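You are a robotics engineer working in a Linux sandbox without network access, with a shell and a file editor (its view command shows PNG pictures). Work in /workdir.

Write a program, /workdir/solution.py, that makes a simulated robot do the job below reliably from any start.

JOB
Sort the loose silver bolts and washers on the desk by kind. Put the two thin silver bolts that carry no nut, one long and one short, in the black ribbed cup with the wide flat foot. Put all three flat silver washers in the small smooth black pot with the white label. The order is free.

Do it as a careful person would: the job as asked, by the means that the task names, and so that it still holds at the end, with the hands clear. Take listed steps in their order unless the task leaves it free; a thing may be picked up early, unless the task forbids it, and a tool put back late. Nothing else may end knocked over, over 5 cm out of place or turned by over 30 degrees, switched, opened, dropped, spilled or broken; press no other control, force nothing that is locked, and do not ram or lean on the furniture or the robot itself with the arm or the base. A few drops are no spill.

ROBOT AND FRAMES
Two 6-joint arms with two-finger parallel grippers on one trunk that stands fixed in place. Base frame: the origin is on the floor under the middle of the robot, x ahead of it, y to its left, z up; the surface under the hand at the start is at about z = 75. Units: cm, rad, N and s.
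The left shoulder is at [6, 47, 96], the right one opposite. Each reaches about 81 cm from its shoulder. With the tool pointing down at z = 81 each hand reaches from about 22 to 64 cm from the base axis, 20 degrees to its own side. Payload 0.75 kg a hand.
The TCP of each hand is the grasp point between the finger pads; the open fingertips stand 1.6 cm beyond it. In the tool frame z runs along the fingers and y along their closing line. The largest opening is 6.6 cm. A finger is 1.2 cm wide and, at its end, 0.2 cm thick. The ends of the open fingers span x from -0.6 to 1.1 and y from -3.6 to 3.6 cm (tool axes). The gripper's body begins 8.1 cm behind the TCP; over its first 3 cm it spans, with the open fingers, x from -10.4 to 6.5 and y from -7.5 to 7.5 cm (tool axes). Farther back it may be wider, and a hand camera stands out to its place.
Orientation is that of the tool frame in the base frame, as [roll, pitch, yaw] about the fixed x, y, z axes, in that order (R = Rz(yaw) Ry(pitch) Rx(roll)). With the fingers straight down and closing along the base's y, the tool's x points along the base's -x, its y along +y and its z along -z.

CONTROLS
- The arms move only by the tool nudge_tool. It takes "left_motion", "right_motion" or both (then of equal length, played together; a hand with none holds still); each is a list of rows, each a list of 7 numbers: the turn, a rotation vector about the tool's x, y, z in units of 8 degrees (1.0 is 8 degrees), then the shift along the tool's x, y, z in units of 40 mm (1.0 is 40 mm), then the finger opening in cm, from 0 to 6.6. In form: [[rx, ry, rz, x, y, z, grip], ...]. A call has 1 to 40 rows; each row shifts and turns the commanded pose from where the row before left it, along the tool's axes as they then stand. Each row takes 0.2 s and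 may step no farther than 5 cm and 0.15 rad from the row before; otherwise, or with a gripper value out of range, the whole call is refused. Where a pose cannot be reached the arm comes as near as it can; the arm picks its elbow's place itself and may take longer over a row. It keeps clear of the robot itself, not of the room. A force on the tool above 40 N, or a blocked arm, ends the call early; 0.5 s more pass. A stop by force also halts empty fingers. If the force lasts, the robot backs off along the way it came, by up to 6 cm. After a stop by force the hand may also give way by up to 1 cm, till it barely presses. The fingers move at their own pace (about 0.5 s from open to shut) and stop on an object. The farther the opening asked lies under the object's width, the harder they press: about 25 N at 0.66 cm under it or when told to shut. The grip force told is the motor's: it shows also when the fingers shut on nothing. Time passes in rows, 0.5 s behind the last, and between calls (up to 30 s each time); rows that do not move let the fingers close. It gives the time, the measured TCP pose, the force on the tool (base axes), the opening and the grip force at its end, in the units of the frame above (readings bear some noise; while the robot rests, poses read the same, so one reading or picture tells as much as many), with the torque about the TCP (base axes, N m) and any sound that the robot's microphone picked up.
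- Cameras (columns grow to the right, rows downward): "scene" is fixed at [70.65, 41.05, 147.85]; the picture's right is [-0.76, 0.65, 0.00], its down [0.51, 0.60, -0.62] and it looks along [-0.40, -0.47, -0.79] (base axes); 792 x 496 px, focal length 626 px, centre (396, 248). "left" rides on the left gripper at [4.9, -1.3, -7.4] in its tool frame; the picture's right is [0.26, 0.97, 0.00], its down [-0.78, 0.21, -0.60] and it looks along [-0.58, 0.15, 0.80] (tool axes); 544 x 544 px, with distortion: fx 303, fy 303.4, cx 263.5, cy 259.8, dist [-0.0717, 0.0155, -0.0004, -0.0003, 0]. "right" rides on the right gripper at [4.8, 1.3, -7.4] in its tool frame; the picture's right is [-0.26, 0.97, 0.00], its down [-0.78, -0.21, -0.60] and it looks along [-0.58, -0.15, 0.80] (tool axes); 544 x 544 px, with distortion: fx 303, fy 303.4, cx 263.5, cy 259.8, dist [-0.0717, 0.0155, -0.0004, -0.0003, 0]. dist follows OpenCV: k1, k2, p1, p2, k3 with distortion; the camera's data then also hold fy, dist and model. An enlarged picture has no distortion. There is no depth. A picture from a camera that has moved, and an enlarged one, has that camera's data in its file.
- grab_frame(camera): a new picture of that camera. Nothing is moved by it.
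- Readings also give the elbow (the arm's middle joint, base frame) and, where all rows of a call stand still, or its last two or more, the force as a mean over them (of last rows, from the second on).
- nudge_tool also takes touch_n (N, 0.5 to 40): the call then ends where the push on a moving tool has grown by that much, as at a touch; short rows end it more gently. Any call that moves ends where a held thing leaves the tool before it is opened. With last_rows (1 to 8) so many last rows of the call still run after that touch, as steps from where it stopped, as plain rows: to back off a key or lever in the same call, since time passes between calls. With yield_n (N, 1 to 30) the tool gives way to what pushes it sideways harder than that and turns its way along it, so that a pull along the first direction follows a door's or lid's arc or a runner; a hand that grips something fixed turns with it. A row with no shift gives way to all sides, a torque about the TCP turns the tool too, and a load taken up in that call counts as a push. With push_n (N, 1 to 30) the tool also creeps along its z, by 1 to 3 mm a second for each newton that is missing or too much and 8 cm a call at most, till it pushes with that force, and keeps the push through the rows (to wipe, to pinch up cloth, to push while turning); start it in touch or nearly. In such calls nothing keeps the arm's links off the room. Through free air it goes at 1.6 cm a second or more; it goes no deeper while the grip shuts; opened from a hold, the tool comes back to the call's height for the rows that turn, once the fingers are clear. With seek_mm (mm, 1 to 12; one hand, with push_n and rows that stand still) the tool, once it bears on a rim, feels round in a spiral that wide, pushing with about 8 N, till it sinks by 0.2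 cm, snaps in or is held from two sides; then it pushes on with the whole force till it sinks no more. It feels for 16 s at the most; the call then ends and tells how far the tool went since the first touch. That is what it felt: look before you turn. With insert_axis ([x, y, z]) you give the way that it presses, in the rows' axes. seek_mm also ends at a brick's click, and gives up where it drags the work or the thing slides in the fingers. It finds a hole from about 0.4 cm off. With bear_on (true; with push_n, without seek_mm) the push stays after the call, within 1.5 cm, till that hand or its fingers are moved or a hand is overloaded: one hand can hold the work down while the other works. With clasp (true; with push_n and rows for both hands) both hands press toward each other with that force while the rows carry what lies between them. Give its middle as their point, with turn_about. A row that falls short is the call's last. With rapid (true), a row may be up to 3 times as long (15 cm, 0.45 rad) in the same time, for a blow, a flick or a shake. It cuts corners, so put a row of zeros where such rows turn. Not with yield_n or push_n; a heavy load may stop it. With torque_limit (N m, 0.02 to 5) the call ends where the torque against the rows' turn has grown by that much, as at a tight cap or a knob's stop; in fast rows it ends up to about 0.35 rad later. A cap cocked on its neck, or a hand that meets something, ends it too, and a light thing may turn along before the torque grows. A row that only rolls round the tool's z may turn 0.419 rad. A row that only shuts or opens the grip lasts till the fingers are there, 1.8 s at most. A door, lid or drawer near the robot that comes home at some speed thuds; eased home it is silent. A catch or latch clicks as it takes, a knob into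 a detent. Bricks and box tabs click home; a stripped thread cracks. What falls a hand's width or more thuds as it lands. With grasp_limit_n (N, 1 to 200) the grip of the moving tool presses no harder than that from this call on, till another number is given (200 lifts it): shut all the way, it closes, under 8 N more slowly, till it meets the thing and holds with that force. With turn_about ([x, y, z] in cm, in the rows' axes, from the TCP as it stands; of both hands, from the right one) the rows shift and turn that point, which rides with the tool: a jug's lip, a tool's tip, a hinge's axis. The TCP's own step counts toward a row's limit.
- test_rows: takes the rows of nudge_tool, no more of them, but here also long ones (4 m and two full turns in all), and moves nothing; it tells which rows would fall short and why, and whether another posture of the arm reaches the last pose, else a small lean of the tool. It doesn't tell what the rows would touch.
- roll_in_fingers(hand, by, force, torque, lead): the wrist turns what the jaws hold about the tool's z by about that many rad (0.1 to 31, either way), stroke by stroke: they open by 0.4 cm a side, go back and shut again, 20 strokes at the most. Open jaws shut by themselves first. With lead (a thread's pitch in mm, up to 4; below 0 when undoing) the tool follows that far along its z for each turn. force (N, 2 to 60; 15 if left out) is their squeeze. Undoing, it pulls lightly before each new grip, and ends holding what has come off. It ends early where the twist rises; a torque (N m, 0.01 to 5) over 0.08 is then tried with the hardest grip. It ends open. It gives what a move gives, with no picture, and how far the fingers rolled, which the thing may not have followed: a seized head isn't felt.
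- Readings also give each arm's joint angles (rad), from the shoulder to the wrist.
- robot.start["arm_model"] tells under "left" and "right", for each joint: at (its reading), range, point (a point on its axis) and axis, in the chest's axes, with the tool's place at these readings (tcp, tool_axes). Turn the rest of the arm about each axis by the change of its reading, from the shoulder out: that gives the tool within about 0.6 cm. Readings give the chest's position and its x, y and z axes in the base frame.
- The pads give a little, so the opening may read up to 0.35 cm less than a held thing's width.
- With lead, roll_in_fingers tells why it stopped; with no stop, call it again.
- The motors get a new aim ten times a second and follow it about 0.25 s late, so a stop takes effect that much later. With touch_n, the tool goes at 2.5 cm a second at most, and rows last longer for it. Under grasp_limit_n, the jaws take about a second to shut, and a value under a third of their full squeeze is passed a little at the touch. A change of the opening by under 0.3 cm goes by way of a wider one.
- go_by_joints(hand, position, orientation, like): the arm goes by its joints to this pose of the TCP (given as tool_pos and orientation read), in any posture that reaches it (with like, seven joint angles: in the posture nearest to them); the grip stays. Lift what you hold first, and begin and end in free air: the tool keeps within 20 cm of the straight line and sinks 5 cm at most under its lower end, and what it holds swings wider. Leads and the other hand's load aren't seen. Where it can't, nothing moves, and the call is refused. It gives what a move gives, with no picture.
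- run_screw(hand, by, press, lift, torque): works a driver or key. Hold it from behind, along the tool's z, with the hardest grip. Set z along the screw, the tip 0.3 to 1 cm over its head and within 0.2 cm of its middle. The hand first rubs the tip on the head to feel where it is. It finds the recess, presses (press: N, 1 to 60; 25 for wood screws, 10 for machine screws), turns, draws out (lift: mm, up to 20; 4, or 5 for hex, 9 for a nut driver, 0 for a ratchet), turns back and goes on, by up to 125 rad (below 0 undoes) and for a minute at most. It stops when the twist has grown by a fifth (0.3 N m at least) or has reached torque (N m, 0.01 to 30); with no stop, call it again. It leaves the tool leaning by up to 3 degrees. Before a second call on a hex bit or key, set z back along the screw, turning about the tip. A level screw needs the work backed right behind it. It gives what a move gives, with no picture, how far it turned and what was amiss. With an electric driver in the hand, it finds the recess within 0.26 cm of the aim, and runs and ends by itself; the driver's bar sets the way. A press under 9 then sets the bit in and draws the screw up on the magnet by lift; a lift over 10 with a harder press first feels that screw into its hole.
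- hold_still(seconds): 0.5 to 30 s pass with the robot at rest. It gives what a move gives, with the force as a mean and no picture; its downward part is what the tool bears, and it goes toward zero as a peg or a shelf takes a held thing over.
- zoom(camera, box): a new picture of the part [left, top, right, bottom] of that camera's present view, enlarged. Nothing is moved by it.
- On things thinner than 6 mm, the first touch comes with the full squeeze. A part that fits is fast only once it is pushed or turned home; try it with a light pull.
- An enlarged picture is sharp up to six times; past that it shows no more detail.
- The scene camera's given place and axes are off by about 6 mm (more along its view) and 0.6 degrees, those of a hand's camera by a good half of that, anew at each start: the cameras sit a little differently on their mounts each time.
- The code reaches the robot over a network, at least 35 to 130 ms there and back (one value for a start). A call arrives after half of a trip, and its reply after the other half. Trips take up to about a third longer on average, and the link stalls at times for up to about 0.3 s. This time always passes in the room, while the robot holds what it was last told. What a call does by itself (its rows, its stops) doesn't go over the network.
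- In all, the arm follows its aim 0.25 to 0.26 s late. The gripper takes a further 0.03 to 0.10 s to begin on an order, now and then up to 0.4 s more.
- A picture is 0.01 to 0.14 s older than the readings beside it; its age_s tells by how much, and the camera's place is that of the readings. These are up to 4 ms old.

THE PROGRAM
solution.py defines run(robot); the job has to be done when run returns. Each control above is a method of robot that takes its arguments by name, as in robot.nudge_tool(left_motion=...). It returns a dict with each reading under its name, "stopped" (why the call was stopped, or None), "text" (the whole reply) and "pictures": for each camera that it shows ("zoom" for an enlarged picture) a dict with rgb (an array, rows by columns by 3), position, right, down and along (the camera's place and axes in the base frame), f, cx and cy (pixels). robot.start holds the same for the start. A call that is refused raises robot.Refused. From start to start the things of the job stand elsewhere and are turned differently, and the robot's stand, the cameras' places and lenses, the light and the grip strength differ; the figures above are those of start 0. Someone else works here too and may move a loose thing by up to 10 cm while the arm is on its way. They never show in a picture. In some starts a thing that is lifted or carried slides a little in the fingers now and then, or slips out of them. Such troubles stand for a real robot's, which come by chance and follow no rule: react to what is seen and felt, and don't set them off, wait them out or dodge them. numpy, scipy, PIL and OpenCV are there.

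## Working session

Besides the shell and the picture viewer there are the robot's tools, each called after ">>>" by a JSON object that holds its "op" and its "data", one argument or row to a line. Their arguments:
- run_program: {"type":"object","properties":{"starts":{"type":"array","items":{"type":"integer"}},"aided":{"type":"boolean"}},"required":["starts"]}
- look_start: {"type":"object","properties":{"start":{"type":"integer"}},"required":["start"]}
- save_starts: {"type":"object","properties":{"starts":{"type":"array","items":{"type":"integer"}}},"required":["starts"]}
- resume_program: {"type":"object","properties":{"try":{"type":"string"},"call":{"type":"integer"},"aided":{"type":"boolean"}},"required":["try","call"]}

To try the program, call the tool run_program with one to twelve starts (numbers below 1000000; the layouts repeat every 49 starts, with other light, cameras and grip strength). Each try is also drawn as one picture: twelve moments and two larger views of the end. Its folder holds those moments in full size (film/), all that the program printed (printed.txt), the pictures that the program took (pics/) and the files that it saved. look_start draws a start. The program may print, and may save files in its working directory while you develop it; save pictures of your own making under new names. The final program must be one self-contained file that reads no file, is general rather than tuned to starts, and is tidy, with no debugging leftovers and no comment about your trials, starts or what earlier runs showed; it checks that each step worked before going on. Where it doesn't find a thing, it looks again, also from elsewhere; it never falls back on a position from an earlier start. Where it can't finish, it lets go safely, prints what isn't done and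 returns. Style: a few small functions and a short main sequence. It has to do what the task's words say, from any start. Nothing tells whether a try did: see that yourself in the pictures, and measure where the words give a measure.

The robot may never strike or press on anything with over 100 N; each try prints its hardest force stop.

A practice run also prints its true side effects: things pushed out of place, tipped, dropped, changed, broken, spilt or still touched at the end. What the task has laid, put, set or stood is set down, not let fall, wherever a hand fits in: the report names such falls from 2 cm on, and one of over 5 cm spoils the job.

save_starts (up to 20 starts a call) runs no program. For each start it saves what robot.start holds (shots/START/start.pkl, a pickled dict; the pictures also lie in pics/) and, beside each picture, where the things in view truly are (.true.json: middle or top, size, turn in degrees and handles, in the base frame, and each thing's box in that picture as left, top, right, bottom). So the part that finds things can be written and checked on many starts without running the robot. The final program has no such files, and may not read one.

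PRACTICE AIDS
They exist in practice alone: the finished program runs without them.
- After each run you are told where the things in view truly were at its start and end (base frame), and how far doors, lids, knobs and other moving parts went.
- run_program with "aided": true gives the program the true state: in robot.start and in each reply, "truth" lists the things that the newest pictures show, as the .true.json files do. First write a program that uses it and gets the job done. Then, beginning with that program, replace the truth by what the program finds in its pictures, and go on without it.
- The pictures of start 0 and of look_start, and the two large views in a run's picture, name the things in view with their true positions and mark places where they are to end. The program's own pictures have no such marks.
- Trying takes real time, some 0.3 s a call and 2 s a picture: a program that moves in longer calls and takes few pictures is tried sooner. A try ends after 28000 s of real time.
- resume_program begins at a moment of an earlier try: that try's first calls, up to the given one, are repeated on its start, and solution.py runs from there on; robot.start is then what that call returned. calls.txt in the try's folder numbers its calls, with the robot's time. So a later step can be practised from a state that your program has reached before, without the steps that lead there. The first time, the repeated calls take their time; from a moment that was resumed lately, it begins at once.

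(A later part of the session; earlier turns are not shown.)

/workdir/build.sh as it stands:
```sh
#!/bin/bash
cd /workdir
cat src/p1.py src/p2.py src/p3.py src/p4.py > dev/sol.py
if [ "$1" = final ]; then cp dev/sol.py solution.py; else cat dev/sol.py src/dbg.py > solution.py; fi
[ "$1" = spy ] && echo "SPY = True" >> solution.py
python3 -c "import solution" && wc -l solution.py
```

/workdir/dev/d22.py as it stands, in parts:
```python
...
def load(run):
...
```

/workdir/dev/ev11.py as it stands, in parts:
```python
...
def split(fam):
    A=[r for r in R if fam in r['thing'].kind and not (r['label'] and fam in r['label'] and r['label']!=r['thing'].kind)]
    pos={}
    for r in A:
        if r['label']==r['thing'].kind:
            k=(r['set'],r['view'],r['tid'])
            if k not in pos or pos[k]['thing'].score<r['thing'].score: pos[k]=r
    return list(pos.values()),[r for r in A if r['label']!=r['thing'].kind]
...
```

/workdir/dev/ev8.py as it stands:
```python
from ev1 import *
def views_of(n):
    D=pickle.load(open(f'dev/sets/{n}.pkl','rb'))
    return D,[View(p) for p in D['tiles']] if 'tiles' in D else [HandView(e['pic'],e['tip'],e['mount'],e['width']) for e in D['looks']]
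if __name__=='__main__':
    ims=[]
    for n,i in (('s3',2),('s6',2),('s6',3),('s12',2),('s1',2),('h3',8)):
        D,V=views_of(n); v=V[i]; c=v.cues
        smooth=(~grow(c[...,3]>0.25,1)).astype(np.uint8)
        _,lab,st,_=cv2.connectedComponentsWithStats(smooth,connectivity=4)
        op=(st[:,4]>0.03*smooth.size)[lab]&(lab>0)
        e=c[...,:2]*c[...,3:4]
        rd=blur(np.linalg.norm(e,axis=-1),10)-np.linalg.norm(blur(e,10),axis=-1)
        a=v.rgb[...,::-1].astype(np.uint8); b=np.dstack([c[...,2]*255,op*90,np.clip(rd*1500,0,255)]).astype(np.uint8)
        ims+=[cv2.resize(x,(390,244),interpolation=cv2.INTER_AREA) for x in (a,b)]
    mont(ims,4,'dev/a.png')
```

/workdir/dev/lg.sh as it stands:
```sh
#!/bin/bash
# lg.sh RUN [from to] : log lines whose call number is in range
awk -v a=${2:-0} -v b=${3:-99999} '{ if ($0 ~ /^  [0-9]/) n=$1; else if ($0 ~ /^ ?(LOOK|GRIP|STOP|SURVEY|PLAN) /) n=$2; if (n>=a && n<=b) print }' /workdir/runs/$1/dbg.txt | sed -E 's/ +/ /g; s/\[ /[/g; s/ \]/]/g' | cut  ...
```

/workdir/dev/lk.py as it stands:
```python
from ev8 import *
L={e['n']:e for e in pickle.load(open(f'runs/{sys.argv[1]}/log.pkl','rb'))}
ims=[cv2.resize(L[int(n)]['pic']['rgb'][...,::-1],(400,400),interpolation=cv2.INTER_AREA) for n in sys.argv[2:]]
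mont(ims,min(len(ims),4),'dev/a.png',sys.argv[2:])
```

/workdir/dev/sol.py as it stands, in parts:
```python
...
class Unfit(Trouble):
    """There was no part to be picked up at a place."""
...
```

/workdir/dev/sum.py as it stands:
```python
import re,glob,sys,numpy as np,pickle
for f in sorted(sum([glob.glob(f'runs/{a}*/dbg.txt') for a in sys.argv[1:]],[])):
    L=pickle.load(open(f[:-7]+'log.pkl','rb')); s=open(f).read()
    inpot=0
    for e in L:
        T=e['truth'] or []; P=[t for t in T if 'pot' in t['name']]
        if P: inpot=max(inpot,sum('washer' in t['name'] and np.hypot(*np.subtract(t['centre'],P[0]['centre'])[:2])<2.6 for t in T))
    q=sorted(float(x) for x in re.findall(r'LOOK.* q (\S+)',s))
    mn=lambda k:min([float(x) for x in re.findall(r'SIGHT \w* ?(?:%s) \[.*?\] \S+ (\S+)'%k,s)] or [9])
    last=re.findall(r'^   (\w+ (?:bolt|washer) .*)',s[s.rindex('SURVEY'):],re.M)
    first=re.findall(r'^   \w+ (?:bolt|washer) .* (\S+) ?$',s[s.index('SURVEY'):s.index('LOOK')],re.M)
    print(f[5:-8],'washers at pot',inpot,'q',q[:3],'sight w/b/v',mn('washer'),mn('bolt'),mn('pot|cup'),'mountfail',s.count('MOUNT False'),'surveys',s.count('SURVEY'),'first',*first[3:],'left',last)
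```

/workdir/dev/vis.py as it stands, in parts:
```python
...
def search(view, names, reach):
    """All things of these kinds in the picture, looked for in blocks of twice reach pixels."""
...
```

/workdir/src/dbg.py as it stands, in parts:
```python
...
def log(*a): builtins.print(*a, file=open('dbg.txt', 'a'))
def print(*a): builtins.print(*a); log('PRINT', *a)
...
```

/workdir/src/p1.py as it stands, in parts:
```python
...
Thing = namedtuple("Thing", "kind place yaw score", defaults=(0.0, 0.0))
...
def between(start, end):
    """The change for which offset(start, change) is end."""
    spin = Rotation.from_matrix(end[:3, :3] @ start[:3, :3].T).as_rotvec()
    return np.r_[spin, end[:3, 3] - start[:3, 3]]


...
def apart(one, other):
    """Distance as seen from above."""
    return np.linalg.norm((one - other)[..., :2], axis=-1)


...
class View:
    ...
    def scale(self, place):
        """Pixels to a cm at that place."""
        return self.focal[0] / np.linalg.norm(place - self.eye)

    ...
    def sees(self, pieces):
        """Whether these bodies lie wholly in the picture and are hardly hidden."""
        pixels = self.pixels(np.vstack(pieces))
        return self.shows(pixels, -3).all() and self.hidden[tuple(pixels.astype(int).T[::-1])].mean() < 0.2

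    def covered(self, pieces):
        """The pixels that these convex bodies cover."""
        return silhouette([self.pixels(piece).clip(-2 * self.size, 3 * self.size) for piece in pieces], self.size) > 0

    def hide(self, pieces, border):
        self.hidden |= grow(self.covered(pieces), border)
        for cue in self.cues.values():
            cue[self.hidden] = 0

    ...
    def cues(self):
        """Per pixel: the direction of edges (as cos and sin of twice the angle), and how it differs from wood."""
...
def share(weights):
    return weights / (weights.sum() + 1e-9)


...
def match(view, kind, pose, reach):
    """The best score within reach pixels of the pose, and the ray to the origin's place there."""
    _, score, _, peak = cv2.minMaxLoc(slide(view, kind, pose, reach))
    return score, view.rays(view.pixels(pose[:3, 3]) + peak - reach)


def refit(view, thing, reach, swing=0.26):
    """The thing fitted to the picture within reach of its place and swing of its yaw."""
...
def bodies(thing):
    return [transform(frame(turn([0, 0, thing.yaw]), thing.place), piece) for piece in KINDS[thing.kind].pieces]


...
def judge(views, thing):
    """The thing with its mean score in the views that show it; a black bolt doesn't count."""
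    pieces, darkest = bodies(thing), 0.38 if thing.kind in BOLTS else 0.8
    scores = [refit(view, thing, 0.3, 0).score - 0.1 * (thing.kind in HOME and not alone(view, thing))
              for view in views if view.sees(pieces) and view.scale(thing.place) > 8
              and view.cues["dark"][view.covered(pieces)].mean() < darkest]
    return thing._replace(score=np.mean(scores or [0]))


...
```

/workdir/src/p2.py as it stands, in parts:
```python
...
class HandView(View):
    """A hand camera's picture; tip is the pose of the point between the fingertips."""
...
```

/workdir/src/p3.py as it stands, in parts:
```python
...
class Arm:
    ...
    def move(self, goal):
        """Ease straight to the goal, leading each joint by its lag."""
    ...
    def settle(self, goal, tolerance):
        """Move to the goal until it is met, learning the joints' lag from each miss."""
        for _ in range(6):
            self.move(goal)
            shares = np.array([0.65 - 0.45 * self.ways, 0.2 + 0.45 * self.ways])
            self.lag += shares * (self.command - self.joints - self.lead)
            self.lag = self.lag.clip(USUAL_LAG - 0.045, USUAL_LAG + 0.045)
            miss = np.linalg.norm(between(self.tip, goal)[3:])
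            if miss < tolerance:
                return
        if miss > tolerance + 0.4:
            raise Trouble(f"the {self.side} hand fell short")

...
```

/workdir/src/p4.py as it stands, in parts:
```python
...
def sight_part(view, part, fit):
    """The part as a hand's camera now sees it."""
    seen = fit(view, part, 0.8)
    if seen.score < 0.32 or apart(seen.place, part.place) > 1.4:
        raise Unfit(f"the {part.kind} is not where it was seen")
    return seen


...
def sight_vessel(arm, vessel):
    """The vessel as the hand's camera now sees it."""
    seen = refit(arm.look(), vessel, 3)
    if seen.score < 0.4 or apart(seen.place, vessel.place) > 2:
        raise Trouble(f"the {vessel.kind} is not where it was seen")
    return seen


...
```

```bash
cd /workdir && cat dev/inc.sh; dev/inc.sh 025_start246 "fell short" 14 3
```

```text
#!/bin/bash
# inc.sh RUN pattern before after
dev/lg.sh $1 | grep -m${5:-1} -B${3:-10} -A${4:-3} "$2" | sed -E 's/ lag [^F]*F/ F/; s/\(the readings.*//' | cut -c1-150
 GRIP 33 0 w 0.49 f 13.8 tip [40.52 20.63 75.04]
 34 l goal [40.6 20.66 79.3] lean 0 err [0.06 -0.03 0.25] [-0.1 -0.2 -0.1] F [-2.5, 2.0, -9.4] w 0.49
PICKED long bolt [40.73 20.85 75.] -108 0.80
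 35 l goal [47.63 15.23 79.43] lean 0 err [-0.13 0.11 -0.38] [-0.1 0.6 0.1] F [-18.0, 12.2, 1.6] w 0.49
 36 l goal [47.63 15.23 79.43] lean 0 err [-0.09 -0.1 -0.14] [0. 0.4 0.3] F [-4.9, 4.8, -8.4] w 0.49
 37 l goal [54.59 9.84 79.3] lean 12 err [-0.1 0.02 -0.28] [0.4 0.1 0.2] F [-19.8, 16.6, 3.6] w 0.49
 LOOK 38 left q 0.82 A 0 0.82 bias [2.55 1.13 -1.54] [0.31 0.87 -0.15] tip [54.58 9.73 78.99]
 SIGHT cup [54.64 9.73 75.] 0 0.63 moved [0.05 -0.11 0.]
 39 l goal [54.64 9.73 78.2] lean 12 err [0.13 -0.15 0.1] [-0.1 -0.1 -0.1] F [-4.8, 2.1, 3.2] w 0.49
 40 l goal [54.64 9.73 78.2] lean 12 err [0.19 -0.13 0.23] [-0.3 -0.1 -0.1] F [11.9, -9.7, -4.3] w 0.49
 41 l goal [54.64 9.73 78.2] lean 12 err [-0.02 0.13 -0.35] [0.1 0.1 -0.] F [24.7, -19.4, -5.7] w 0.49
 42 l goal [54.64 9.73 78.2] lean 12 err [-0.13 0.24 -0.38] [0.3 0.3 -0.1] F [3.0, -2.7, -7.6] w 0.49
 43 l goal [54.64 9.73 78.2] lean 12 err [-0.06 0.22 -0.07] [0.3 0.3 0.5] F [3.8, -2.5, -7.6] w 0.49
 44 l goal [54.64 9.73 78.2] lean 12 err [0.3 -0.06 0.52] [-0.2 -0.4 0.2] F [5.7, -3.9, -3.9] w 0.49
PRINT Looking again: the left hand fell short
 45 l goal [54.94 9.68 79.3] lean 13 err [-0.08 0.06 -0.43] [0.2 0.2 -0.1] F [6.4, -5.5, -8.3] w 0.49
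 46 l goal [52.92 21.97 79.09] lean 0 err [-0.06 -0.32 -0.07] [-0.3 -0.1 -0.4] F [21.8, -12.0, -5.1] w 0.49
 47 l goal [40.6 20.66 79.3] lean 0 err [0.22 -0.15 0.48] [-0.5 -0.6 0.] F [13.5, -9.4, -5.6] w 0.49
```

```bash
cd /workdir && python3 - <<'E'
def sub(f,a,b):
    s=open(f).read(); assert s.count(a)==1,(f,a,s.count(a)); open(f,'w').write(s.replace(a,b))
p='src/p3.py'
sub(p,"        for _ in range(6):\n            self.move(goal)","        for slack in 0.4 * np.linspace(0, 1, 8) ** 2:\n            self.move(goal)")
sub(p,'''            miss = np.linalg.norm(between(self.tip, goal)[3:])
            if miss < tolerance:
                return
        if miss > tolerance + 0.4:
            raise Trouble''','''            if np.linalg.norm(between(self.tip, goal)[3:]) < tolerance + slack:
                return
        raise Trouble''')
E
./build.sh; sed -n '/def settle/,/fell short/p' src/p3.py
```

```text
1082 solution.py
    def settle(self, goal, tolerance):
        """Move to the goal until it is met, learning the joints' lag from each miss."""
        for slack in 0.4 * np.linspace(0, 1, 8) ** 2:
            self.move(goal)
            shares = np.array([0.65 - 0.45 * self.ways, 0.2 + 0.45 * self.ways])
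            self.lag += shares * (self.command - self.joints - self.lead)
            self.lag = self.lag.clip(USUAL_LAG - 0.045, USUAL_LAG + 0.045)
            if np.linalg.norm(between(self.tip, goal)[3:]) < tolerance + slack:
                return
        raise Trouble(f"the {self.side} hand fell short")
```

>>> {"op": "run_program", "data": {
  "starts": [251,254,256,258,261,262,263,264,296,297,299,301],
  "aided": true
}}

```text
start 251: the program ran to its end; ended at 359 s after 178 calls; force stops 0; side effects: none; picture: runs/026_start251/film.png
truly, at the start (base frame, cm): long six-millimetre bolt middle [40.2, 17.8, 75.4], turned 136.0 degrees; ribbed end cap middle [54.4, 15.0, 76.2], turned -85.0 degrees; short six-millimetre bolt middle [23.9, 6.3, 75.4], turned -48.0 degrees; eight-millimetre washer middle [24.3, -0.6, 75.1], turned -25.0 degrees; small black pot middle [56.2, -10.1, 76.7], turned -164.0 degrees; six-millimetre washer middle [34.9, -8.5, 75.1], turned 102.0 degrees; six-millimetre washer middle [42.2, -18.4, 75.1], turned -122.0 degrees; yellow bolt middle [51.5, -29.0, 76.8], turned -78.0 degrees; yellow nut middle [51.5, -29.0, 76.4], turned -78.0 degrees; big silver bolt middle [55.0, -35.0, 77.1], turned -78.0 degrees; big silver nut middle [55.0, -35.0, 76.5], turned -78.0 degrees; medium spanner middle [63.0, -22.0, 75.4], turned -28.0 degrees
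truly, at the end (base frame, cm): long six-millimetre bolt middle [54.9, 15.2, 75.8], turned 153.0 degrees; ribbed end cap middle [54.4, 15.0, 76.2], turned -85.0 degrees; short six-millimetre bolt middle [53.7, 13.8, 75.8], turned -16.0 degrees; eight-millimetre washer middle [56.5, -10.2, 75.8], turned 22.0 degrees; small black pot middle [56.2, -10.2, 76.7], turned -165.0 degrees
truly, parts that move: touch pad slides from 0 (shut) to 1 (open) mm: -0 at the start, -0 to -0 on the way, -0 at the end

start 254: the program ran to its end; ended at 367 s after 188 calls; force stops 0; side effects: none; picture: runs/026_start254/film.png
truly, at the start (base frame, cm): long six-millimetre bolt middle [35.7, 10.2, 75.4], turned -17.0 degrees; ribbed end cap middle [48.2, 16.5, 76.2], turned -108.0 degrees; short six-millimetre bolt middle [29.3, 3.6, 75.4], turned 60.0 degrees; eight-millimetre washer middle [26.5, -1.3, 75.1], turned -6.0 degrees; small black pot middle [59.2, -4.4, 76.7], turned -103.0 degrees; six-millimetre washer middle [23.8, -18.6, 75.1], turned 42.0 degrees; six-millimetre washer middle [37.5, -21.1, 75.1], turned -8.0 degrees; yellow bolt middle [51.5, -29.0, 76.8], turned -78.0 degrees; yellow nut middle [51.5, -29.0, 76.4], turned -78.0 degrees; vented controller lid middle [55.9, 27.8, 78.4], turned -61.0 degrees
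truly, at the end (base frame, cm): long six-millimetre bolt middle [47.8, 16.8, 75.8], turned -29.0 degrees; ribbed end cap middle [48.2, 16.5, 76.2], turned -108.0 degrees; short six-millimetre bolt middle [48.9, 15.6, 75.8], turned 155.0 degrees; eight-millimetre washer middle [59.5, -3.8, 75.5], turned 24.0 degrees; small black pot middle [58.9, -4.4, 76.7], turned -102.0 degrees; six-millimetre washer middle [59.6, -4.0, 75.8], turned 86.0 degrees; six-millimetre washer middle [59.3, -4.0, 75.7], turned 26.0 degrees; yellow bolt middle [51.5, -29.0, 76.8], turned -78.0 degrees; yellow nut middle [51.5, -29.0, 76.4], turned -78.0 degrees
truly, parts that move: touch pad slides from 0 (shut) to 1 (open) mm: -0 at the start, -0 to -0 on the way, -0 at the end

start 256: the program ran to its end; ended at 331 s after 174 calls; force stops 0; side effects: none; picture: runs/026_start256/film.png
truly, at the start (base frame, cm): long six-millimetre bolt middle [45.3, 16.4, 75.4], turned 111.0 degrees; ribbed end cap middle [53.0, 1.8, 76.2], turned -131.0 degrees; short six-millimetre bolt middle [40.2, 4.2, 75.4], turned 97.0 degrees; eight-millimetre washer middle [35.5, -2.0, 75.1], turned -4.0 degrees; small black pot middle [58.3, -14.2, 76.7], turned -90.0 degrees; six-millimetre washer middle [29.5, -10.4, 75.1], turned -154.0 degrees; six-millimetre washer middle [43.5, -25.1, 75.1], turned -179.0 degrees; yellow bolt middle [51.5, -34.0, 76.8], turned -78.0 degrees; yellow nut middle [51.5, -34.0, 76.4], turned -78.0 degrees; big silver bolt middle [55.0, -40.0, 77.1], turned -78.0 degrees; big silver nut middle [55.0, -40.0, 76.5], turned -78.0 degrees; medium spanner middle [63.0, -27.0, 75.4], turned -28.0 degrees; green circuit board middle [63.0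, -50.0, 76.0], turned -82.0 degrees; vented controller lid middle [55.9, 22.8, 78.4], turned -61.0 degrees
truly, at the end (base frame, cm): long six-millimetre bolt middle [51.6, 2.2, 75.8], turned -118.0 degrees; ribbed end cap middle [53.0, 1.8, 76.2], turned -131.0 degrees; short six-millimetre bolt middle [53.3, 1.4, 75.8], turned 128.0 degrees; eight-millimetre washer middle [58.7, -13.8, 75.7], turned 14.0 degrees; small black pot middle [58.2, -14.1, 76.7], turned -90.0 degrees; six-millimetre washer middle [58.6, -13.8, 75.8], turned -134.0 degrees
truly, parts that move: touch pad slides from 0 (shut) to 1 (open) mm: -0 at the start, -0 to -0 on the way, -0 at the end; controller power button slides from 0 (shut) to 2 (open) mm: -0 at the start, -0 to -0 on the way, -0 at the end

start 258: the program ran to its end; ended at 355 s after 184 calls; force stops 0; side effects: none; picture: runs/026_start258/film.png
truly, at the start (base frame, cm): long six-millimetre bolt middle [36.9, 15.2, 75.4], turned -94.0 degrees; ribbed end cap middle [48.2, 16.9, 76.2], turned 10.0 degrees; short six-millimetre bolt middle [30.1, 1.5, 75.4], turned 116.0 degrees; eight-millimetre washer middle [31.3, -10.1, 75.1], turned -132.0 degrees; small black pot middle [50.6, -9.9, 76.7], turned 124.0 degrees; six-millimetre washer middle [28.5, -12.1, 75.1], turned 104.0 degrees; six-millimetre washer middle [38.3, -25.4, 75.1], turned 175.0 degrees; yellow bolt middle [51.5, -29.0, 76.8], turned -78.0 degrees; yellow nut middle [51.5, -29.0, 76.4], turned -78.0 degrees; vented controller lid middle [55.9, 27.8, 78.4], turned -61.0 degrees; big silver bolt middle [55.0, -35.0, 77.1], turned -78.0 degrees; black controller box middle [56.6, 28.1, 76.6], turned -69.0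 degrees; medium spanner middle [63.0, -22.0, 75.4], turned -28.0 degrees
truly, at the end (base frame, cm): long six-millimetre bolt middle [48.6, 16.4, 75.8], turned -38.0 degrees; ribbed end cap middle [48.2, 16.9, 76.2], turned 10.0 degrees; short six-millimetre bolt middle [48.8, 17.3, 75.8], turned 139.0 degrees; eight-millimetre washer middle [50.5, -9.8, 75.5], turned -96.0 degrees; small black pot middle [50.6, -9.9, 76.7], turned 124.0 degrees; six-millimetre washer middle [50.6, -9.8, 75.7], turned 146.0 degrees; six-millimetre washer middle [50.4, -9.9, 75.8], turned -154.0 degrees

start 261: the program ran to its end; ended at 345 s after 171 calls; force stops 0; side effects: none; picture: runs/026_start261/film.png
truly, at the start (base frame, cm): long six-millimetre bolt middle [39.2, 21.0, 75.4], turned 138.0 degrees; ribbed end cap middle [58.1, 4.4, 76.2], turned -10.0 degrees; short six-millimetre bolt middle [25.0, 7.4, 75.4], turned 125.0 degrees; eight-millimetre washer middle [31.2, -0.1, 75.1], turned -167.0 degrees; small black pot middle [54.2, -8.1, 76.7], turned -174.0 degrees; six-millimetre washer middle [24.2, -11.5, 75.1], turned -73.0 degrees; six-millimetre washer middle [42.0, -17.8, 75.1], turned 15.0 degrees; yellow bolt middle [51.5, -29.0, 76.8], turned -78.0 degrees; yellow nut middle [51.5, -29.0, 76.4], turned -78.0 degrees; big silver bolt middle [55.0, -35.0, 77.1], turned -78.0 degrees; big silver nut middle [55.0, -35.0, 76.5], turned -78.0 degrees; medium spanner middle [63.0, -22.0, 75.4], turned -28.0 degrees; vented controller lid middle [55.9, 27.8, 78.4], turned -61.0 degrees
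truly, at the end (base frame, cm): long six-millimetre bolt middle [58.0, 3.5, 75.8], turned 125.0 degrees; ribbed end cap middle [58.1, 4.4, 76.2], turned -10.0 degrees; short six-millimetre bolt middle [58.4, 5.0, 75.8], turned 106.0 degrees; eight-millimetre washer middle [54.4, -8.1, 75.7], turned -127.0 degrees; small black pot middle [54.2, -8.3, 76.7], turned -176.0 degrees; six-millimetre washer middle [55.0, -7.7, 75.8], turned 53.0 degrees
truly, parts that move: controller power button slides from 0 (shut) to 2 (open) mm: -0 at the start, -0 to -0 on the way, -0 at the end; touch pad slides from 0 (shut) to 1 (open) mm: -0 at the start, -0 to -0 on the way, -0 at the end

start 262: the program ran to its end; ended at 326 s after 169 calls; force stops 0; side effects: none; picture: runs/026_start262/film.png
truly, at the start (base frame, cm): long six-millimetre bolt middle [37.7, 9.8, 75.4], turned -99.0 degrees; ribbed end cap middle [44.4, 7.5, 76.2], turned 112.0 degrees; short six-millimetre bolt middle [32.6, 1.7, 75.4], turned -23.0 degrees; eight-millimetre washer middle [32.2, -3.5, 75.1], turned -106.0 degrees; small black pot middle [47.9, -3.7, 76.7], turned -114.0 degrees; six-millimetre washer middle [31.2, -16.8, 75.1], turned 107.0 degrees; six-millimetre washer middle [41.8, -25.3, 75.1], turned 143.0 degrees; yellow bolt middle [46.5, -29.0, 76.8], turned -78.0 degrees; yellow nut middle [46.5, -29.0, 76.4], turned -78.0 degrees; big silver bolt middle [50.0, -35.0, 77.1], turned -78.0 degrees; big silver nut middle [50.0, -35.0, 76.5], turned -78.0 degrees; medium spanner middle [58.0, -22.0, 75.4], turned -28.0 degrees; vented controller lid middle [50.9, 27.8, 78.4], turned -61.0 degrees; black controller box middle [51.6, 28.1, 76.6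], turned -69.0 degrees; green circuit board middle [58.0, -45.0, 76.0], turned -82.0 degrees; cross screwdriver middle [72.0, -20.0, 76.5], turned -90.0 degrees
truly, at the end (base frame, cm): long six-millimetre bolt middle [44.6, 7.4, 76.6], turned -47.0 degrees; ribbed end cap middle [44.4, 7.5, 76.2], turned 112.0 degrees; short six-millimetre bolt middle [44.6, 7.3, 75.8], turned -47.0 degrees; eight-millimetre washer middle [48.2, -3.5, 75.8], turned -59.0 degrees; small black pot middle [47.9, -3.7, 76.7], turned -114.0 degrees; yellow bolt middle [46.5, -29.0, 76.8], turned -78.0 degrees; yellow nut middle [46.5, -29.0, 76.4], turned -78.0 degrees; vented controller lid middle [50.9, 27.8, 78.4], turned -61.0 degrees

start 263: the program ran to its end; ended at 330 s after 169 calls; force stops 0; side effects: none; picture: runs/026_start263/film.png
truly, at the start (base frame, cm): long six-millimetre bolt middle [42.0, 15.0, 75.4], turned 59.0 degrees; ribbed end cap middle [51.4, -1.9, 76.2], turned -161.0 degrees; short six-millimetre bolt middle [25.5, 6.8, 75.4], turned -15.0 degrees; eight-millimetre washer middle [27.8, -3.8, 75.1], turned -65.0 degrees; small black pot middle [51.8, -14.4, 76.7], turned 155.0 degrees; six-millimetre washer middle [33.2, -10.5, 75.1], turned -173.0 degrees; six-millimetre washer middle [36.4, -21.1, 75.1], turned -133.0 degrees; vented controller lid middle [55.9, 22.8, 78.4], turned -61.0 degrees; black controller box middle [56.6, 23.1, 76.6], turned -69.0 degrees
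truly, at the end (base frame, cm): long six-millimetre bolt middle [52.0, -2.3, 75.8], turned 137.0 degrees; ribbed end cap middle [51.4, -1.9, 76.2], turned -161.0 degrees; short six-millimetre bolt middle [51.7, -0.8, 75.8], turned -48.0 degrees; eight-millimetre washer middle [51.7, -14.4, 75.7], turned -43.0 degrees; small black pot middle [51.8, -14.4, 76.7], turned 154.0 degrees; six-millimetre washer middle [52.0, -14.1, 75.8], turned -132.0 degrees

start 264: the program ran to its end; ended at 404 s after 204 calls; force stops 0; side effects: none; picture: runs/026_start264/film.png
truly, at the start (base frame, cm): long six-millimetre bolt middle [36.7, 18.4, 75.4], turned 103.0 degrees; ribbed end cap middle [43.9, 15.1, 76.2], turned 85.0 degrees; short six-millimetre bolt middle [34.5, -1.3, 75.4], turned 65.0 degrees; eight-millimetre washer middle [32.4, -4.8, 75.1], turned -92.0 degrees; small black pot middle [45.1, -9.3, 76.7], turned 81.0 degrees; six-millimetre washer middle [27.1, -11.2, 75.1], turned 40.0 degrees; six-millimetre washer middle [41.2, -25.8, 75.1], turned -51.0 degrees; yellow bolt middle [46.5, -29.0, 76.8], turned -78.0 degrees; yellow nut middle [46.5, -29.0, 76.4], turned -78.0 degrees; big silver bolt middle [50.0, -35.0, 77.1], turned -78.0 degrees; big silver nut middle [50.0, -35.0, 76.5], turned -78.0 degrees; medium spanner middle [58.0, -22.0, 75.4], turned -28.0 degrees; vented controller lid middle [50.9, 27.8, 78.4], turned -61.0 degrees; black controller box middle [51.6, 28.1, 76.6], turned -69.0 degrees
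truly, at the end (base frame, cm): long six-millimetre bolt middle [44.8, 15.3, 75.8], turned 144.0 degrees; ribbed end cap middle [43.9, 15.1, 76.2], turned 85.0 degrees; short six-millimetre bolt middle [44.3, 14.4, 75.8], turned 135.0 degrees; eight-millimetre washer middle [45.1, -9.4, 75.8], turned -60.0 degrees; small black pot middle [45.1, -9.3, 76.7], turned 81.0 degrees; yellow bolt middle [46.5, -29.0, 76.8], turned -78.0 degrees; yellow nut middle [46.5, -29.0, 76.4], turned -78.0 degrees; vented controller lid middle [50.9, 27.8, 78.4], turned -61.0 degrees; black controller box middle [51.6, 28.1, 76.6], turned -69.0 degrees
Looking again: the left arm stopped in row 13 (left hand): the held thing left the tool; the commanded pose is now the measured one

start 296: the program ran to its end; ended at 604 s after 255 calls; force stops 0; side effects: none; picture: runs/026_start296/film.png
truly, at the start (base frame, cm): long six-millimetre bolt middle [41.8, 11.2, 75.4], turned 10.0 degrees; ribbed end cap middle [49.1, 4.2, 76.2], turned 176.0 degrees; short six-millimetre bolt middle [22.5, 7.6, 75.4], turned -128.0 degrees; eight-millimetre washer middle [21.6, 2.5, 75.1], turned -142.0 degrees; small black pot middle [42.9, -19.1, 76.7], turned 109.0 degrees; six-millimetre washer middle [32.2, -1.0, 75.1], turned -102.0 degrees; six-millimetre washer middle [36.5, -11.8, 75.1], turned -96.0 degrees; yellow bolt middle [46.5, -29.0, 76.8], turned -78.0 degrees; yellow nut middle [46.5, -29.0, 76.4], turned -78.0 degrees; big silver bolt middle [50.0, -35.0, 77.1], turned -78.0 degrees; big silver nut middle [50.0, -35.0, 76.5], turned -78.0 degrees; medium spanner middle [58.0, -22.0, 75.4], turned -28.0 degrees; vented controller lid middle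 [50.9, 27.8, 78.4], turned -61.0 degrees; black controller box middle [51.6, 28.1, 76.6], turned -69.0 degrees; cross screwdriver middle [72.0, -20.0, 76.5], turned -90.0 degrees; green circuit board middle [58.0, -45.0, 76.0], turned -82.0 degrees
truly, at the end (base frame, cm): long six-millimetre bolt middle [49.1, 4.4, 75.8], turned -46.0 degrees; ribbed end cap middle [49.1, 4.2, 76.2], turned 176.0 degrees; short six-millimetre bolt middle [48.4, 3.6, 75.8], turned -36.0 degrees; eight-millimetre washer middle [21.6, 2.5, 75.1], turned -142.0 degrees; small black pot middle [42.9, -19.1, 76.7], turned 109.0 degrees; six-millimetre washer middle [43.0, -19.0, 75.6], turned -69.0 degrees; yellow bolt middle [46.5, -29.0, 76.8], turned -78.0 degrees; yellow nut middle [46.5, -29.0, 76.4], turned -78.0 degrees; controller power button middle [47.8, 31.0, 76.8], slid to -0.0 (shut 0.0, open 0.2); vented controller lid middle [50.9, 27.8, 78.4], turned -61.0 degrees
truly, parts that move: controller power button slides from 0 (shut) to 2 (open) mm: -0 at the start, -0 to -0 on the way, -0 at the end; touch pad slides from 0 (shut) to 1 (open) mm: -0 at the start, -0 to -0 on the way, -0 at the end
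Looking again: the small washer is not in the fingers
Looking again: the large washer is not where it was seen
Looking again: the large washer is not where it was seen
Not done: 1 of the parts for the pot not seen going in

start 297: the program ran to its end; ended at 370 s after 189 calls; force stops 0; side effects: none; picture: runs/026_start297/film.png
truly, at the start (base frame, cm): long six-millimetre bolt middle [35.3, 15.2, 75.4], turned -102.0 degrees; ribbed end cap middle [50.7, 11.6, 76.2], turned 138.0 degrees; short six-millimetre bolt middle [29.4, 13.3, 75.4], turned 67.0 degrees; eight-millimetre washer middle [24.1, 11.4, 75.1], turned -64.0 degrees; small black pot middle [58.9, -0.4, 76.7], turned 41.0 degrees; six-millimetre washer middle [23.8, -5.0, 75.1], turned -71.0 degrees; six-millimetre washer middle [45.6, -9.3, 75.1], turned 39.0 degrees; yellow bolt middle [51.5, -19.0, 76.8], turned -78.0 degrees; yellow nut middle [51.5, -19.0, 76.4], turned -78.0 degrees; vented controller lid middle [55.9, 37.8, 78.4], turned -61.0 degrees; big silver bolt middle [55.0, -25.0, 77.1], turned -78.0 degrees; big silver nut middle [55.0, -25.0, 76.5], turned -78.0 degrees; black controller box middle [56.6, 38.1, 76.6], turned -69.0 degrees; medium spanner middle [63.0, -12.0, 75.4], turned -28.0 degrees
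truly, at the end (base frame, cm): long six-millimetre bolt middle [49.8, 10.7, 75.8], turned -45.0 degrees; ribbed end cap middle [50.7, 11.6, 76.2], turned 138.0 degrees; short six-millimetre bolt middle [51.7, 11.4, 75.8], turned -108.0 degrees; eight-millimetre washer middle [58.4, -0.6, 75.5], turned -155.0 degrees; small black pot middle [58.4, -0.8, 76.7], turned 42.0 degrees; six-millimetre washer middle [58.5, -0.6, 75.7], turned 179.0 degrees; six-millimetre washer middle [59.9, 0.4, 76.3], turned 117.0 degrees; yellow bolt middle [51.5, -19.0, 76.8], turned -78.0 degrees; yellow nut middle [51.5, -19.0, 76.4], turned -78.0 degrees
truly, parts that move: touch pad slides from 0 (shut) to 1 (open) mm: -0 at the start, -0 to -0 on the way, -0 at the end

start 299: the program ran to its end; ended at 364 s after 182 calls; force stops 0; side effects: none; picture: runs/026_start299/film.png
truly, at the start (base frame, cm): long six-millimetre bolt middle [46.0, 23.5, 75.4], turned 21.0 degrees; ribbed end cap middle [55.5, 6.7, 76.2], turned 26.0 degrees; short six-millimetre bolt middle [27.8, 17.8, 75.4], turned 118.0 degrees; eight-millimetre washer middle [36.3, -2.6, 75.1], turned 126.0 degrees; small black pot middle [50.3, -11.3, 76.7], turned -173.0 degrees; six-millimetre washer middle [28.0, -10.5, 75.1], turned -62.0 degrees; six-millimetre washer middle [38.8, -18.7, 75.1], turned 55.0 degrees; yellow bolt middle [51.5, -29.0, 76.8], turned -78.0 degrees; yellow nut middle [51.5, -29.0, 76.4], turned -78.0 degrees; big silver bolt middle [55.0, -35.0, 77.1], turned -78.0 degrees; big silver nut middle [55.0, -35.0, 76.5], turned -78.0 degrees; medium spanner middle [63.0, -22.0, 75.4], turned -28.0 degrees; vented controller lid middle [55.9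, 27.8, 78.4], turned -61.0 degrees; black controller box middle [56.6, 28.1, 76.6], turned -69.0 degrees; cross screwdriver middle [77.0, -20.0, 76.5], turned -90.0 degrees; green circuit board middle [63.0, -45.0, 76.0], turned -82.0 degrees
truly, at the end (base frame, cm): long six-millimetre bolt middle [56.0, 7.6, 75.8], turned -48.0 degrees; ribbed end cap middle [55.5, 6.7, 76.2], turned 26.0 degrees; short six-millimetre bolt middle [55.3, 6.5, 75.8], turned 137.0 degrees; eight-millimetre washer middle [50.3, -11.4, 75.7], turned 172.0 degrees; small black pot middle [50.3, -11.3, 76.7], turned -173.0 degrees; six-millimetre washer middle [50.2, -11.3, 75.8], turned -35.0 degrees

start 301: the program ran to its end; ended at 358 s after 173 calls; force stops 0; side effects: none; picture: runs/026_start301/film.png
truly, at the start (base frame, cm): long six-millimetre bolt middle [36.2, 17.8, 75.4], turned 55.0 degrees; ribbed end cap middle [49.0, 1.3, 76.2], turned 48.0 degrees; short six-millimetre bolt middle [32.9, 12.2, 75.4], turned 26.0 degrees; eight-millimetre washer middle [24.9, 1.2, 75.1], turned 160.0 degrees; small black pot middle [47.6, -17.1, 76.7], turned -25.0 degrees; six-millimetre washer middle [28.1, -19.0, 75.1], turned -113.0 degrees; six-millimetre washer middle [42.3, -24.2, 75.1], turned 128.0 degrees; yellow bolt middle [51.5, -29.0, 76.8], turned -78.0 degrees; yellow nut middle [51.5, -29.0, 76.4], turned -78.0 degrees; vented controller lid middle [55.9, 27.8, 78.4], turned -61.0 degrees; big silver bolt middle [55.0, -35.0, 77.1], turned -78.0 degrees; big silver nut middle [55.0, -35.0, 76.5], turned -78.0 degrees; black controller box middle [56.6, 28.1, 76.6], turned -69.0 degrees; medium spanner middle [63.0, -22.0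, 75.4], turned -28.0 degrees
truly, at the end (base frame, cm): long six-millimetre bolt middle [49.6, 0.7, 76.3], turned 135.0 degrees; ribbed end cap middle [49.0, 1.3, 76.2], turned 48.0 degrees; short six-millimetre bolt middle [48.8, 1.2, 75.8], turned -51.0 degrees; eight-millimetre washer middle [47.3, -17.0, 75.8], turned -159.0 degrees; small black pot middle [47.4, -17.0, 76.7], turned -28.0 degrees
```

```bash
cd /workdir && dev/inc.sh 026_start296 "not where" 9 0 2; dev/lg.sh 026_start296 | grep "large washer \[" ; dev/inc.sh 026_start296 "not in the fingers" 16 0; N=$(dev/lg.sh 026_start296 | grep -B9 "not where" | grep LOOK | awk '{print $2}'); echo $N; python3 dev/lk.py 026_start296 $N
```

```text
 138 l goal [16.74 20.36 102.14] lean 1 err [-0.05 0.1 0.39] [-1.6 -0.8 0.1] F [6.8, -11.4, 3.6] w 1.09
 GRIP 139 3.5999999999999996 w 3.57 f 0.1 tip [16.63 -19.37 102.87]
 PLAN 140 right [-70. 0.]
 141 r goal [21.65 3.13 82.5] lean 0 err [0.32 -0.1 -0.35] [-0.7 -0.6 0.2] F [-5.8, -18.9, 0.2] w 3.57
 LOOK 142 right q 0.73 A 0 0.72 0.73 bias [-0.44 -1.69 0.21] [0.13 1.01 -0.31] tip [22.35 3.28 82.04]
 SIGHT large washer [21.7 3.33 75.] 0 0.51 moved [0.01 0.05 0.]
 PLAN 143 right [-70. 0.]
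 144 r goal [21.66 3.18 77.] lean 0 err [0.23 -0.09 -0.3] [-0.7 -0.8 -0.] F [0.9, 2.5, 5.3] w 3.57
 LOOK 145 right q 0.75 A 0 0.75 bias [-0.5 -1.83 0.13] [0.2 0.88 -0.37] tip [21.96 2.97 76.8]
PRINT Looking again: the large washer is not where it was seen
--
 192 l goal [16.69 20.32 102.3] lean 1 err [-0.14 0.17 0.24] [-0.8 -0.7 0.2] F [5.5, -12.1, 3.5] w 1.2
 GRIP 193 3.5999999999999996 w 3.57 f 0.1 tip [17.02 -19.57 102.14]
 PLAN 194 right [-70. 0.]
 195 r goal [21.65 3.13 82.5] lean 0 err [-0.01 -0.2 0.05] [-0.2 -0. 0.1] F [-4.5, -15.4, 2.7] w 3.57
 LOOK 196 right q 0.72 A 0 0.72 bias [-0.62 -1.8 0.48] [0.1 0.86 -0.45] tip [21.54 2.91 82.63]
 SIGHT large washer [21.63 3.23 75.] 0 0.50 moved [-0.07 -0.04 0.]
 PLAN 197 right [-70. 0.]
 198 r goal [21.58 3.09 77.] lean 0 err [-0.07 -0.05 -0.02] [-0.2 -0.1 -0.2] F [0.3, 3.8, 5.9] w 3.57
 LOOK 199 right q 0.76 A 0 0.76 0.76 bias [-0.51 -1.55 0.4] [0.12 0.82 -0.39] tip [21.53 3. 77.2]
PRINT Looking again: the large washer is not where it was seen
 large washer [21.69 3.28 75.] 0 0.76 
 large washer [21.69 3.28 75.] 0 0.77 
 SIGHT large washer [21.7 3.33 75.] 0 0.51 moved [0.01 0.05 0.]
 large washer [21.69 3.28 75.] 0 0.76 
 SIGHT large washer [21.63 3.23 75.] 0 0.50 moved [-0.07 -0.04 0.]
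 large washer [21.69 3.28 75.] 0 0.76 
 large washer [21.75 3.29 75.] 0 0.71 
 50 r goal [32.08 -0.44 82.5] lean 0 err [0.11 -0.17 -0.17] [-0.8 -0.3 0.] F [-10.6, -18.3, 0.4] w 2.98
 LOOK 51 right q 0.84 A 0 0.84 bias [-0.63 -1.67 0.68] [-0.03 0.78 -0.31] tip [32.41 -0.51 82.32]
 SIGHT small washer [32.1 -0.3 75.] 0 0.69 moved [-0.05 0.01 0.]
 PLAN 52 right [-60. 0.]
 53 r goal [32.02 -0.43 77.] lean 0 err [0.19 0.09 0.01] [-0.7 -0.4 -0.2] F [1.8, 2.0, 4.9] w 2.98
 LOOK 54 right q 0.84 A 0 0.84 bias [-0.63 -1.65 1.05] [-0.02 0.65 -0.34] tip [32.23 -0.46 77.15]
 SIGHT small washer [32.12 -0.39 75.] 0 0.78 moved [0.02 -0.09 0.]
 55 r goal [32.05 -0.52 75.7] lean 0 err [-0.06 -0.11 -0.03] [-0.2 -0.3 0.2] F [1.3, 3.4, 6.4] w 2.98
 56 r goal [32.05 -0.52 75.25] lean 0 err [-0. 0.23 0.16] [0.3 -0. 0.4] F [-9.8, -14.6, 3.6] w 2.98
 57 r goal [32.05 -0.52 75.1] lean 0 err [0.06 -0.01 -0.2] [-0. -0.4 -0.2] F [4.5, 7.9, 9.3] w 2.98
 58 r goal [32.05 -0.52 74.95] lean 0 err [-0.05 0.13 0.12] [0.1 0.4 0.3] F [-7.5, -12.9, 3.5] w 2.98
 59 r goal [32.05 -0.52 74.8] lean 0 err [0.16 0.06 0.16] [0.3 -0.4 -0.] F [8.0, 16.1, 9.4] w 2.98
 60 r goal [32.05 -0.52 74.65] lean 0 err [0.1 0.11 0.31] [0.5 -0.3 -0.2] F [4.6, 5.9, 10.2] w 3.02
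 61 r goal [32.05 -0.52 74.5] lean 0 err [0.1 0.1 0.46] [0.4 -0.2 0.] F [-7.7, -13.7, 6.8] w 3.0
 GRIP 63 1.4 w 1.43 f 0.1 tip [32.05 -0.45 75.22]
 GRIP 64 0 w 0.0 f 11.9 tip [32.13 -0.43 75.16]
PRINT Looking again: the small washer is not in the fingers
142 145 196 199
```

View /workdir/dev/a.png

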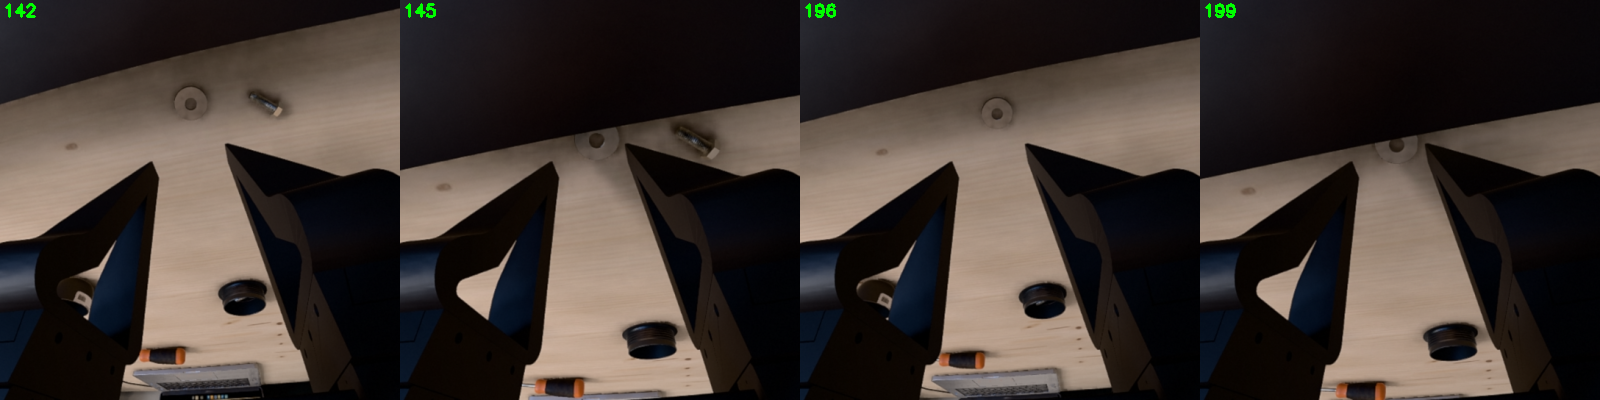

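```bash
cd /workdir && python3 - <<'E'
import glob,re,numpy as np
R=[]
for run in sorted(glob.glob('runs/0[12]*')):
    if int(run[5:8]) not in (18,20,21,23,24,25,26): continue
    L=open(run+'/dbg.txt').read().split('\n')
    for i,l in enumerate(L):
        m=re.match(r' GRIP (\d+) (1\.4|2\.0) w (\S+) f (\S+) tip \[(.*)\]',l)
        if m and 'goal' in L[i-1]:
            z=float(m[5].split()[2]); nxt='\n'.join(L[i+1:i+9])
            ok='PICKED' in nxt and ('PRINT' not in nxt or nxt.index('PICKED')<nxt.index('PRINT'))
            g=re.search(r'goal \[(.*?)\] lean (\d+) err \[(.*?)\]',L[i-1]); zt=float(g[1].split()[2])+float(g[3].split()[2])
            R.append((run[5:],m[1],int(g[2]),round(z-75-0.49*np.sin(np.radians(int(g[2]))),2),ok,m[3],m[4],round(zt,2)))
print(len(R)); print([r for r in R if not r[4]])
z=np.array([r[3] for r in R if r[4]]); print(np.percentile(z,[0,5,25,50,75,90,95,100]))
E
```

```text
131
[('020_start158', '64', 0, np.float64(0.0), False, '1.66', '12.0', 75.07), ('023_start17', '90', 0, np.float64(0.0), False, '1.7', '9.2', 74.98), ('025_start246', '196', 0, np.float64(-0.05), False, '1.66', '9.9', 75.0), ('026_start296', '63', 0, np.float64(0.22), False, '1.43', '0.1', 74.96)]
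[-0.16  -0.077 -0.03   0.     0.02   0.054  0.08   0.14 ]
```

```bash
cd /workdir && python3 - <<'E'
def sub(f,a,b):
    s=open(f).read(); assert s.count(a)==1,(f,a,s.count(a)); open(f,'w').write(s.replace(a,b))
p='src/p4.py'
sub(p,'''    """The part as a hand's camera now sees it."""
    seen = fit(view, part, 0.8)
    if seen.score < 0.32 or apart(seen.place, part.place) > 1.4:
        raise Unfit(f"the {part.kind} is not where it was seen")
    return seen
''','''    """The part as a hand's camera now sees it, or as last seen if something black is in the way."""
    seen = fit(view, part, 0.8)
    if seen.score > 0.32 and apart(seen.place, part.place) < 1.4:
        return seen
    if view.blackness(bodies(part)) > 0.15:
        return part
    raise Unfit(f"the {part.kind} is not where it was seen")
''')
p='src/p1.py'
sub(p,'''    def hide(self, pieces, border):
''','''    def blackness(self, pieces):
        """The share of these bodies' pixels that is black or hidden."""
        return (np.maximum(self.cues["dark"], self.hidden) * share(self.covered(pieces))).sum()

    def hide(self, pieces, border):
''')
sub(p,'''              for view in views if view.sees(pieces) and view.scale(thing.place) > 8
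              and view.cues["dark"][view.covered(pieces)].mean() < darkest]''','''              for view in views
              if view.sees(pieces) and view.scale(thing.place) > 8 and view.blackness(pieces) < darkest]''')
E
./build.sh; cat > dev/t.py <<'E'
from d22 import *
L={e['n']:e for e in pickle.load(open('runs/026_start296/log.pkl','rb'))}
for n in (142,145,196,199):
    e=L[n]; v=HandView(e['pic'],e['tip'],e['mount'],e['width']); p=Thing('large washer',np.array([21.67,3.28,75]),0,0.5)
    print(n,refit(v,p,0.8),v.blackness(bodies(p)))
E
python3 dev/t.py; python3 dev/sum.py 026 | cut -c1-220
```

```text
1088 solution.py
142 Thing(kind='large washer', place=array([21.68,  3.33, 75.  ]), yaw=0.0, score=0.5136168599128723) 0.005296385919304722
145 Thing(kind='large washer', place=array([21.64,  3.33, 75.  ]), yaw=0.0, score=0.2067098766565323) 0.28632943412639233
196 Thing(kind='large washer', place=array([21.66,  3.23, 75.  ]), yaw=0.0, score=0.5023156404495239) 0.008166995204857853
199 Thing(kind='large washer', place=array([21.64,  3.33, 75.  ]), yaw=0.0, score=0.17423875629901886) 0.3641840318218586
026_start251 washers at pot 3 q [0.59, 0.6, 0.61] sight w/b/v 0.58 0.63 0.66 mountfail 0 surveys 2 first 0.69 0.50 left []
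026_start254 washers at pot 3 q [0.77, 0.78, 0.78] sight w/b/v 0.61 0.59 0.51 mountfail 0 surveys 2 first 0.74 0.71 left []
026_start256 washers at pot 3 q [0.73, 0.74, 0.76] sight w/b/v 0.68 0.65 0.67 mountfail 0 surveys 2 first 0.71 0.69 left []
026_start258 washers at pot 3 q [0.77, 0.77, 0.78] sight w/b/v 0.7 0.6 0.52 mountfail 0 surveys 2 first 0.83 0.66 left []
026_start261 washers at pot 3 q [0.62, 0.66, 0.66] sight w/b/v 0.56 0.53 0.6 mountfail 0 surveys 2 first 0.69 0.63 left []
026_start262 washers at pot 3 q [0.69, 0.7, 0.71] sight w/b/v 0.66 0.58 0.53 mountfail 0 surveys 2 first 0.75 0.72 left []
026_start263 washers at pot 3 q [0.72, 0.73, 0.76] sight w/b/v 0.53 0.56 0.57 mountfail 0 surveys 2 first 0.64 0.64 left []
026_start264 washers at pot 3 q [0.68, 0.7, 0.71] sight w/b/v 0.72 0.59 0.61 mountfail 0 surveys 3 first 0.79 0.67 left []
026_start296 washers at pot 2 q [0.37, 0.43, 0.56] sight w/b/v 0.5 0.45 0.6 mountfail 0 surveys 5 first 0.73 0.60 left ['large washer [21.75  3.29 75.  ] 0 0.71 ']
026_start297 washers at pot 3 q [0.65, 0.73, 0.76] sight w/b/v 0.68 0.59 0.62 mountfail 0 surveys 2 first 0.67 0.63 left []
026_start299 washers at pot 3 q [0.68, 0.69, 0.76] sight w/b/v 0.54 0.63 0.59 mountfail 0 surveys 2 first 0.80 0.77 0.41 left ['short bolt [ 53.84 -36.41  75.  ] -148 0.42']
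026_start301 washers at pot 3 q [0.69, 0.7, 0.72] sight w/b/v 0.78 0.53 0.64 mountfail 0 surveys 2 first 0.82 0.76 left []
```

```bash
cd /workdir && sed -i 's/if seen.score < 0.4 or apart(seen.place, vessel.place) > 2:/if seen.score < 0.34 or apart(seen.place, vessel.place) > 2:/' src/p4.py && ./build.sh
```

```text
1088 solution.py
```

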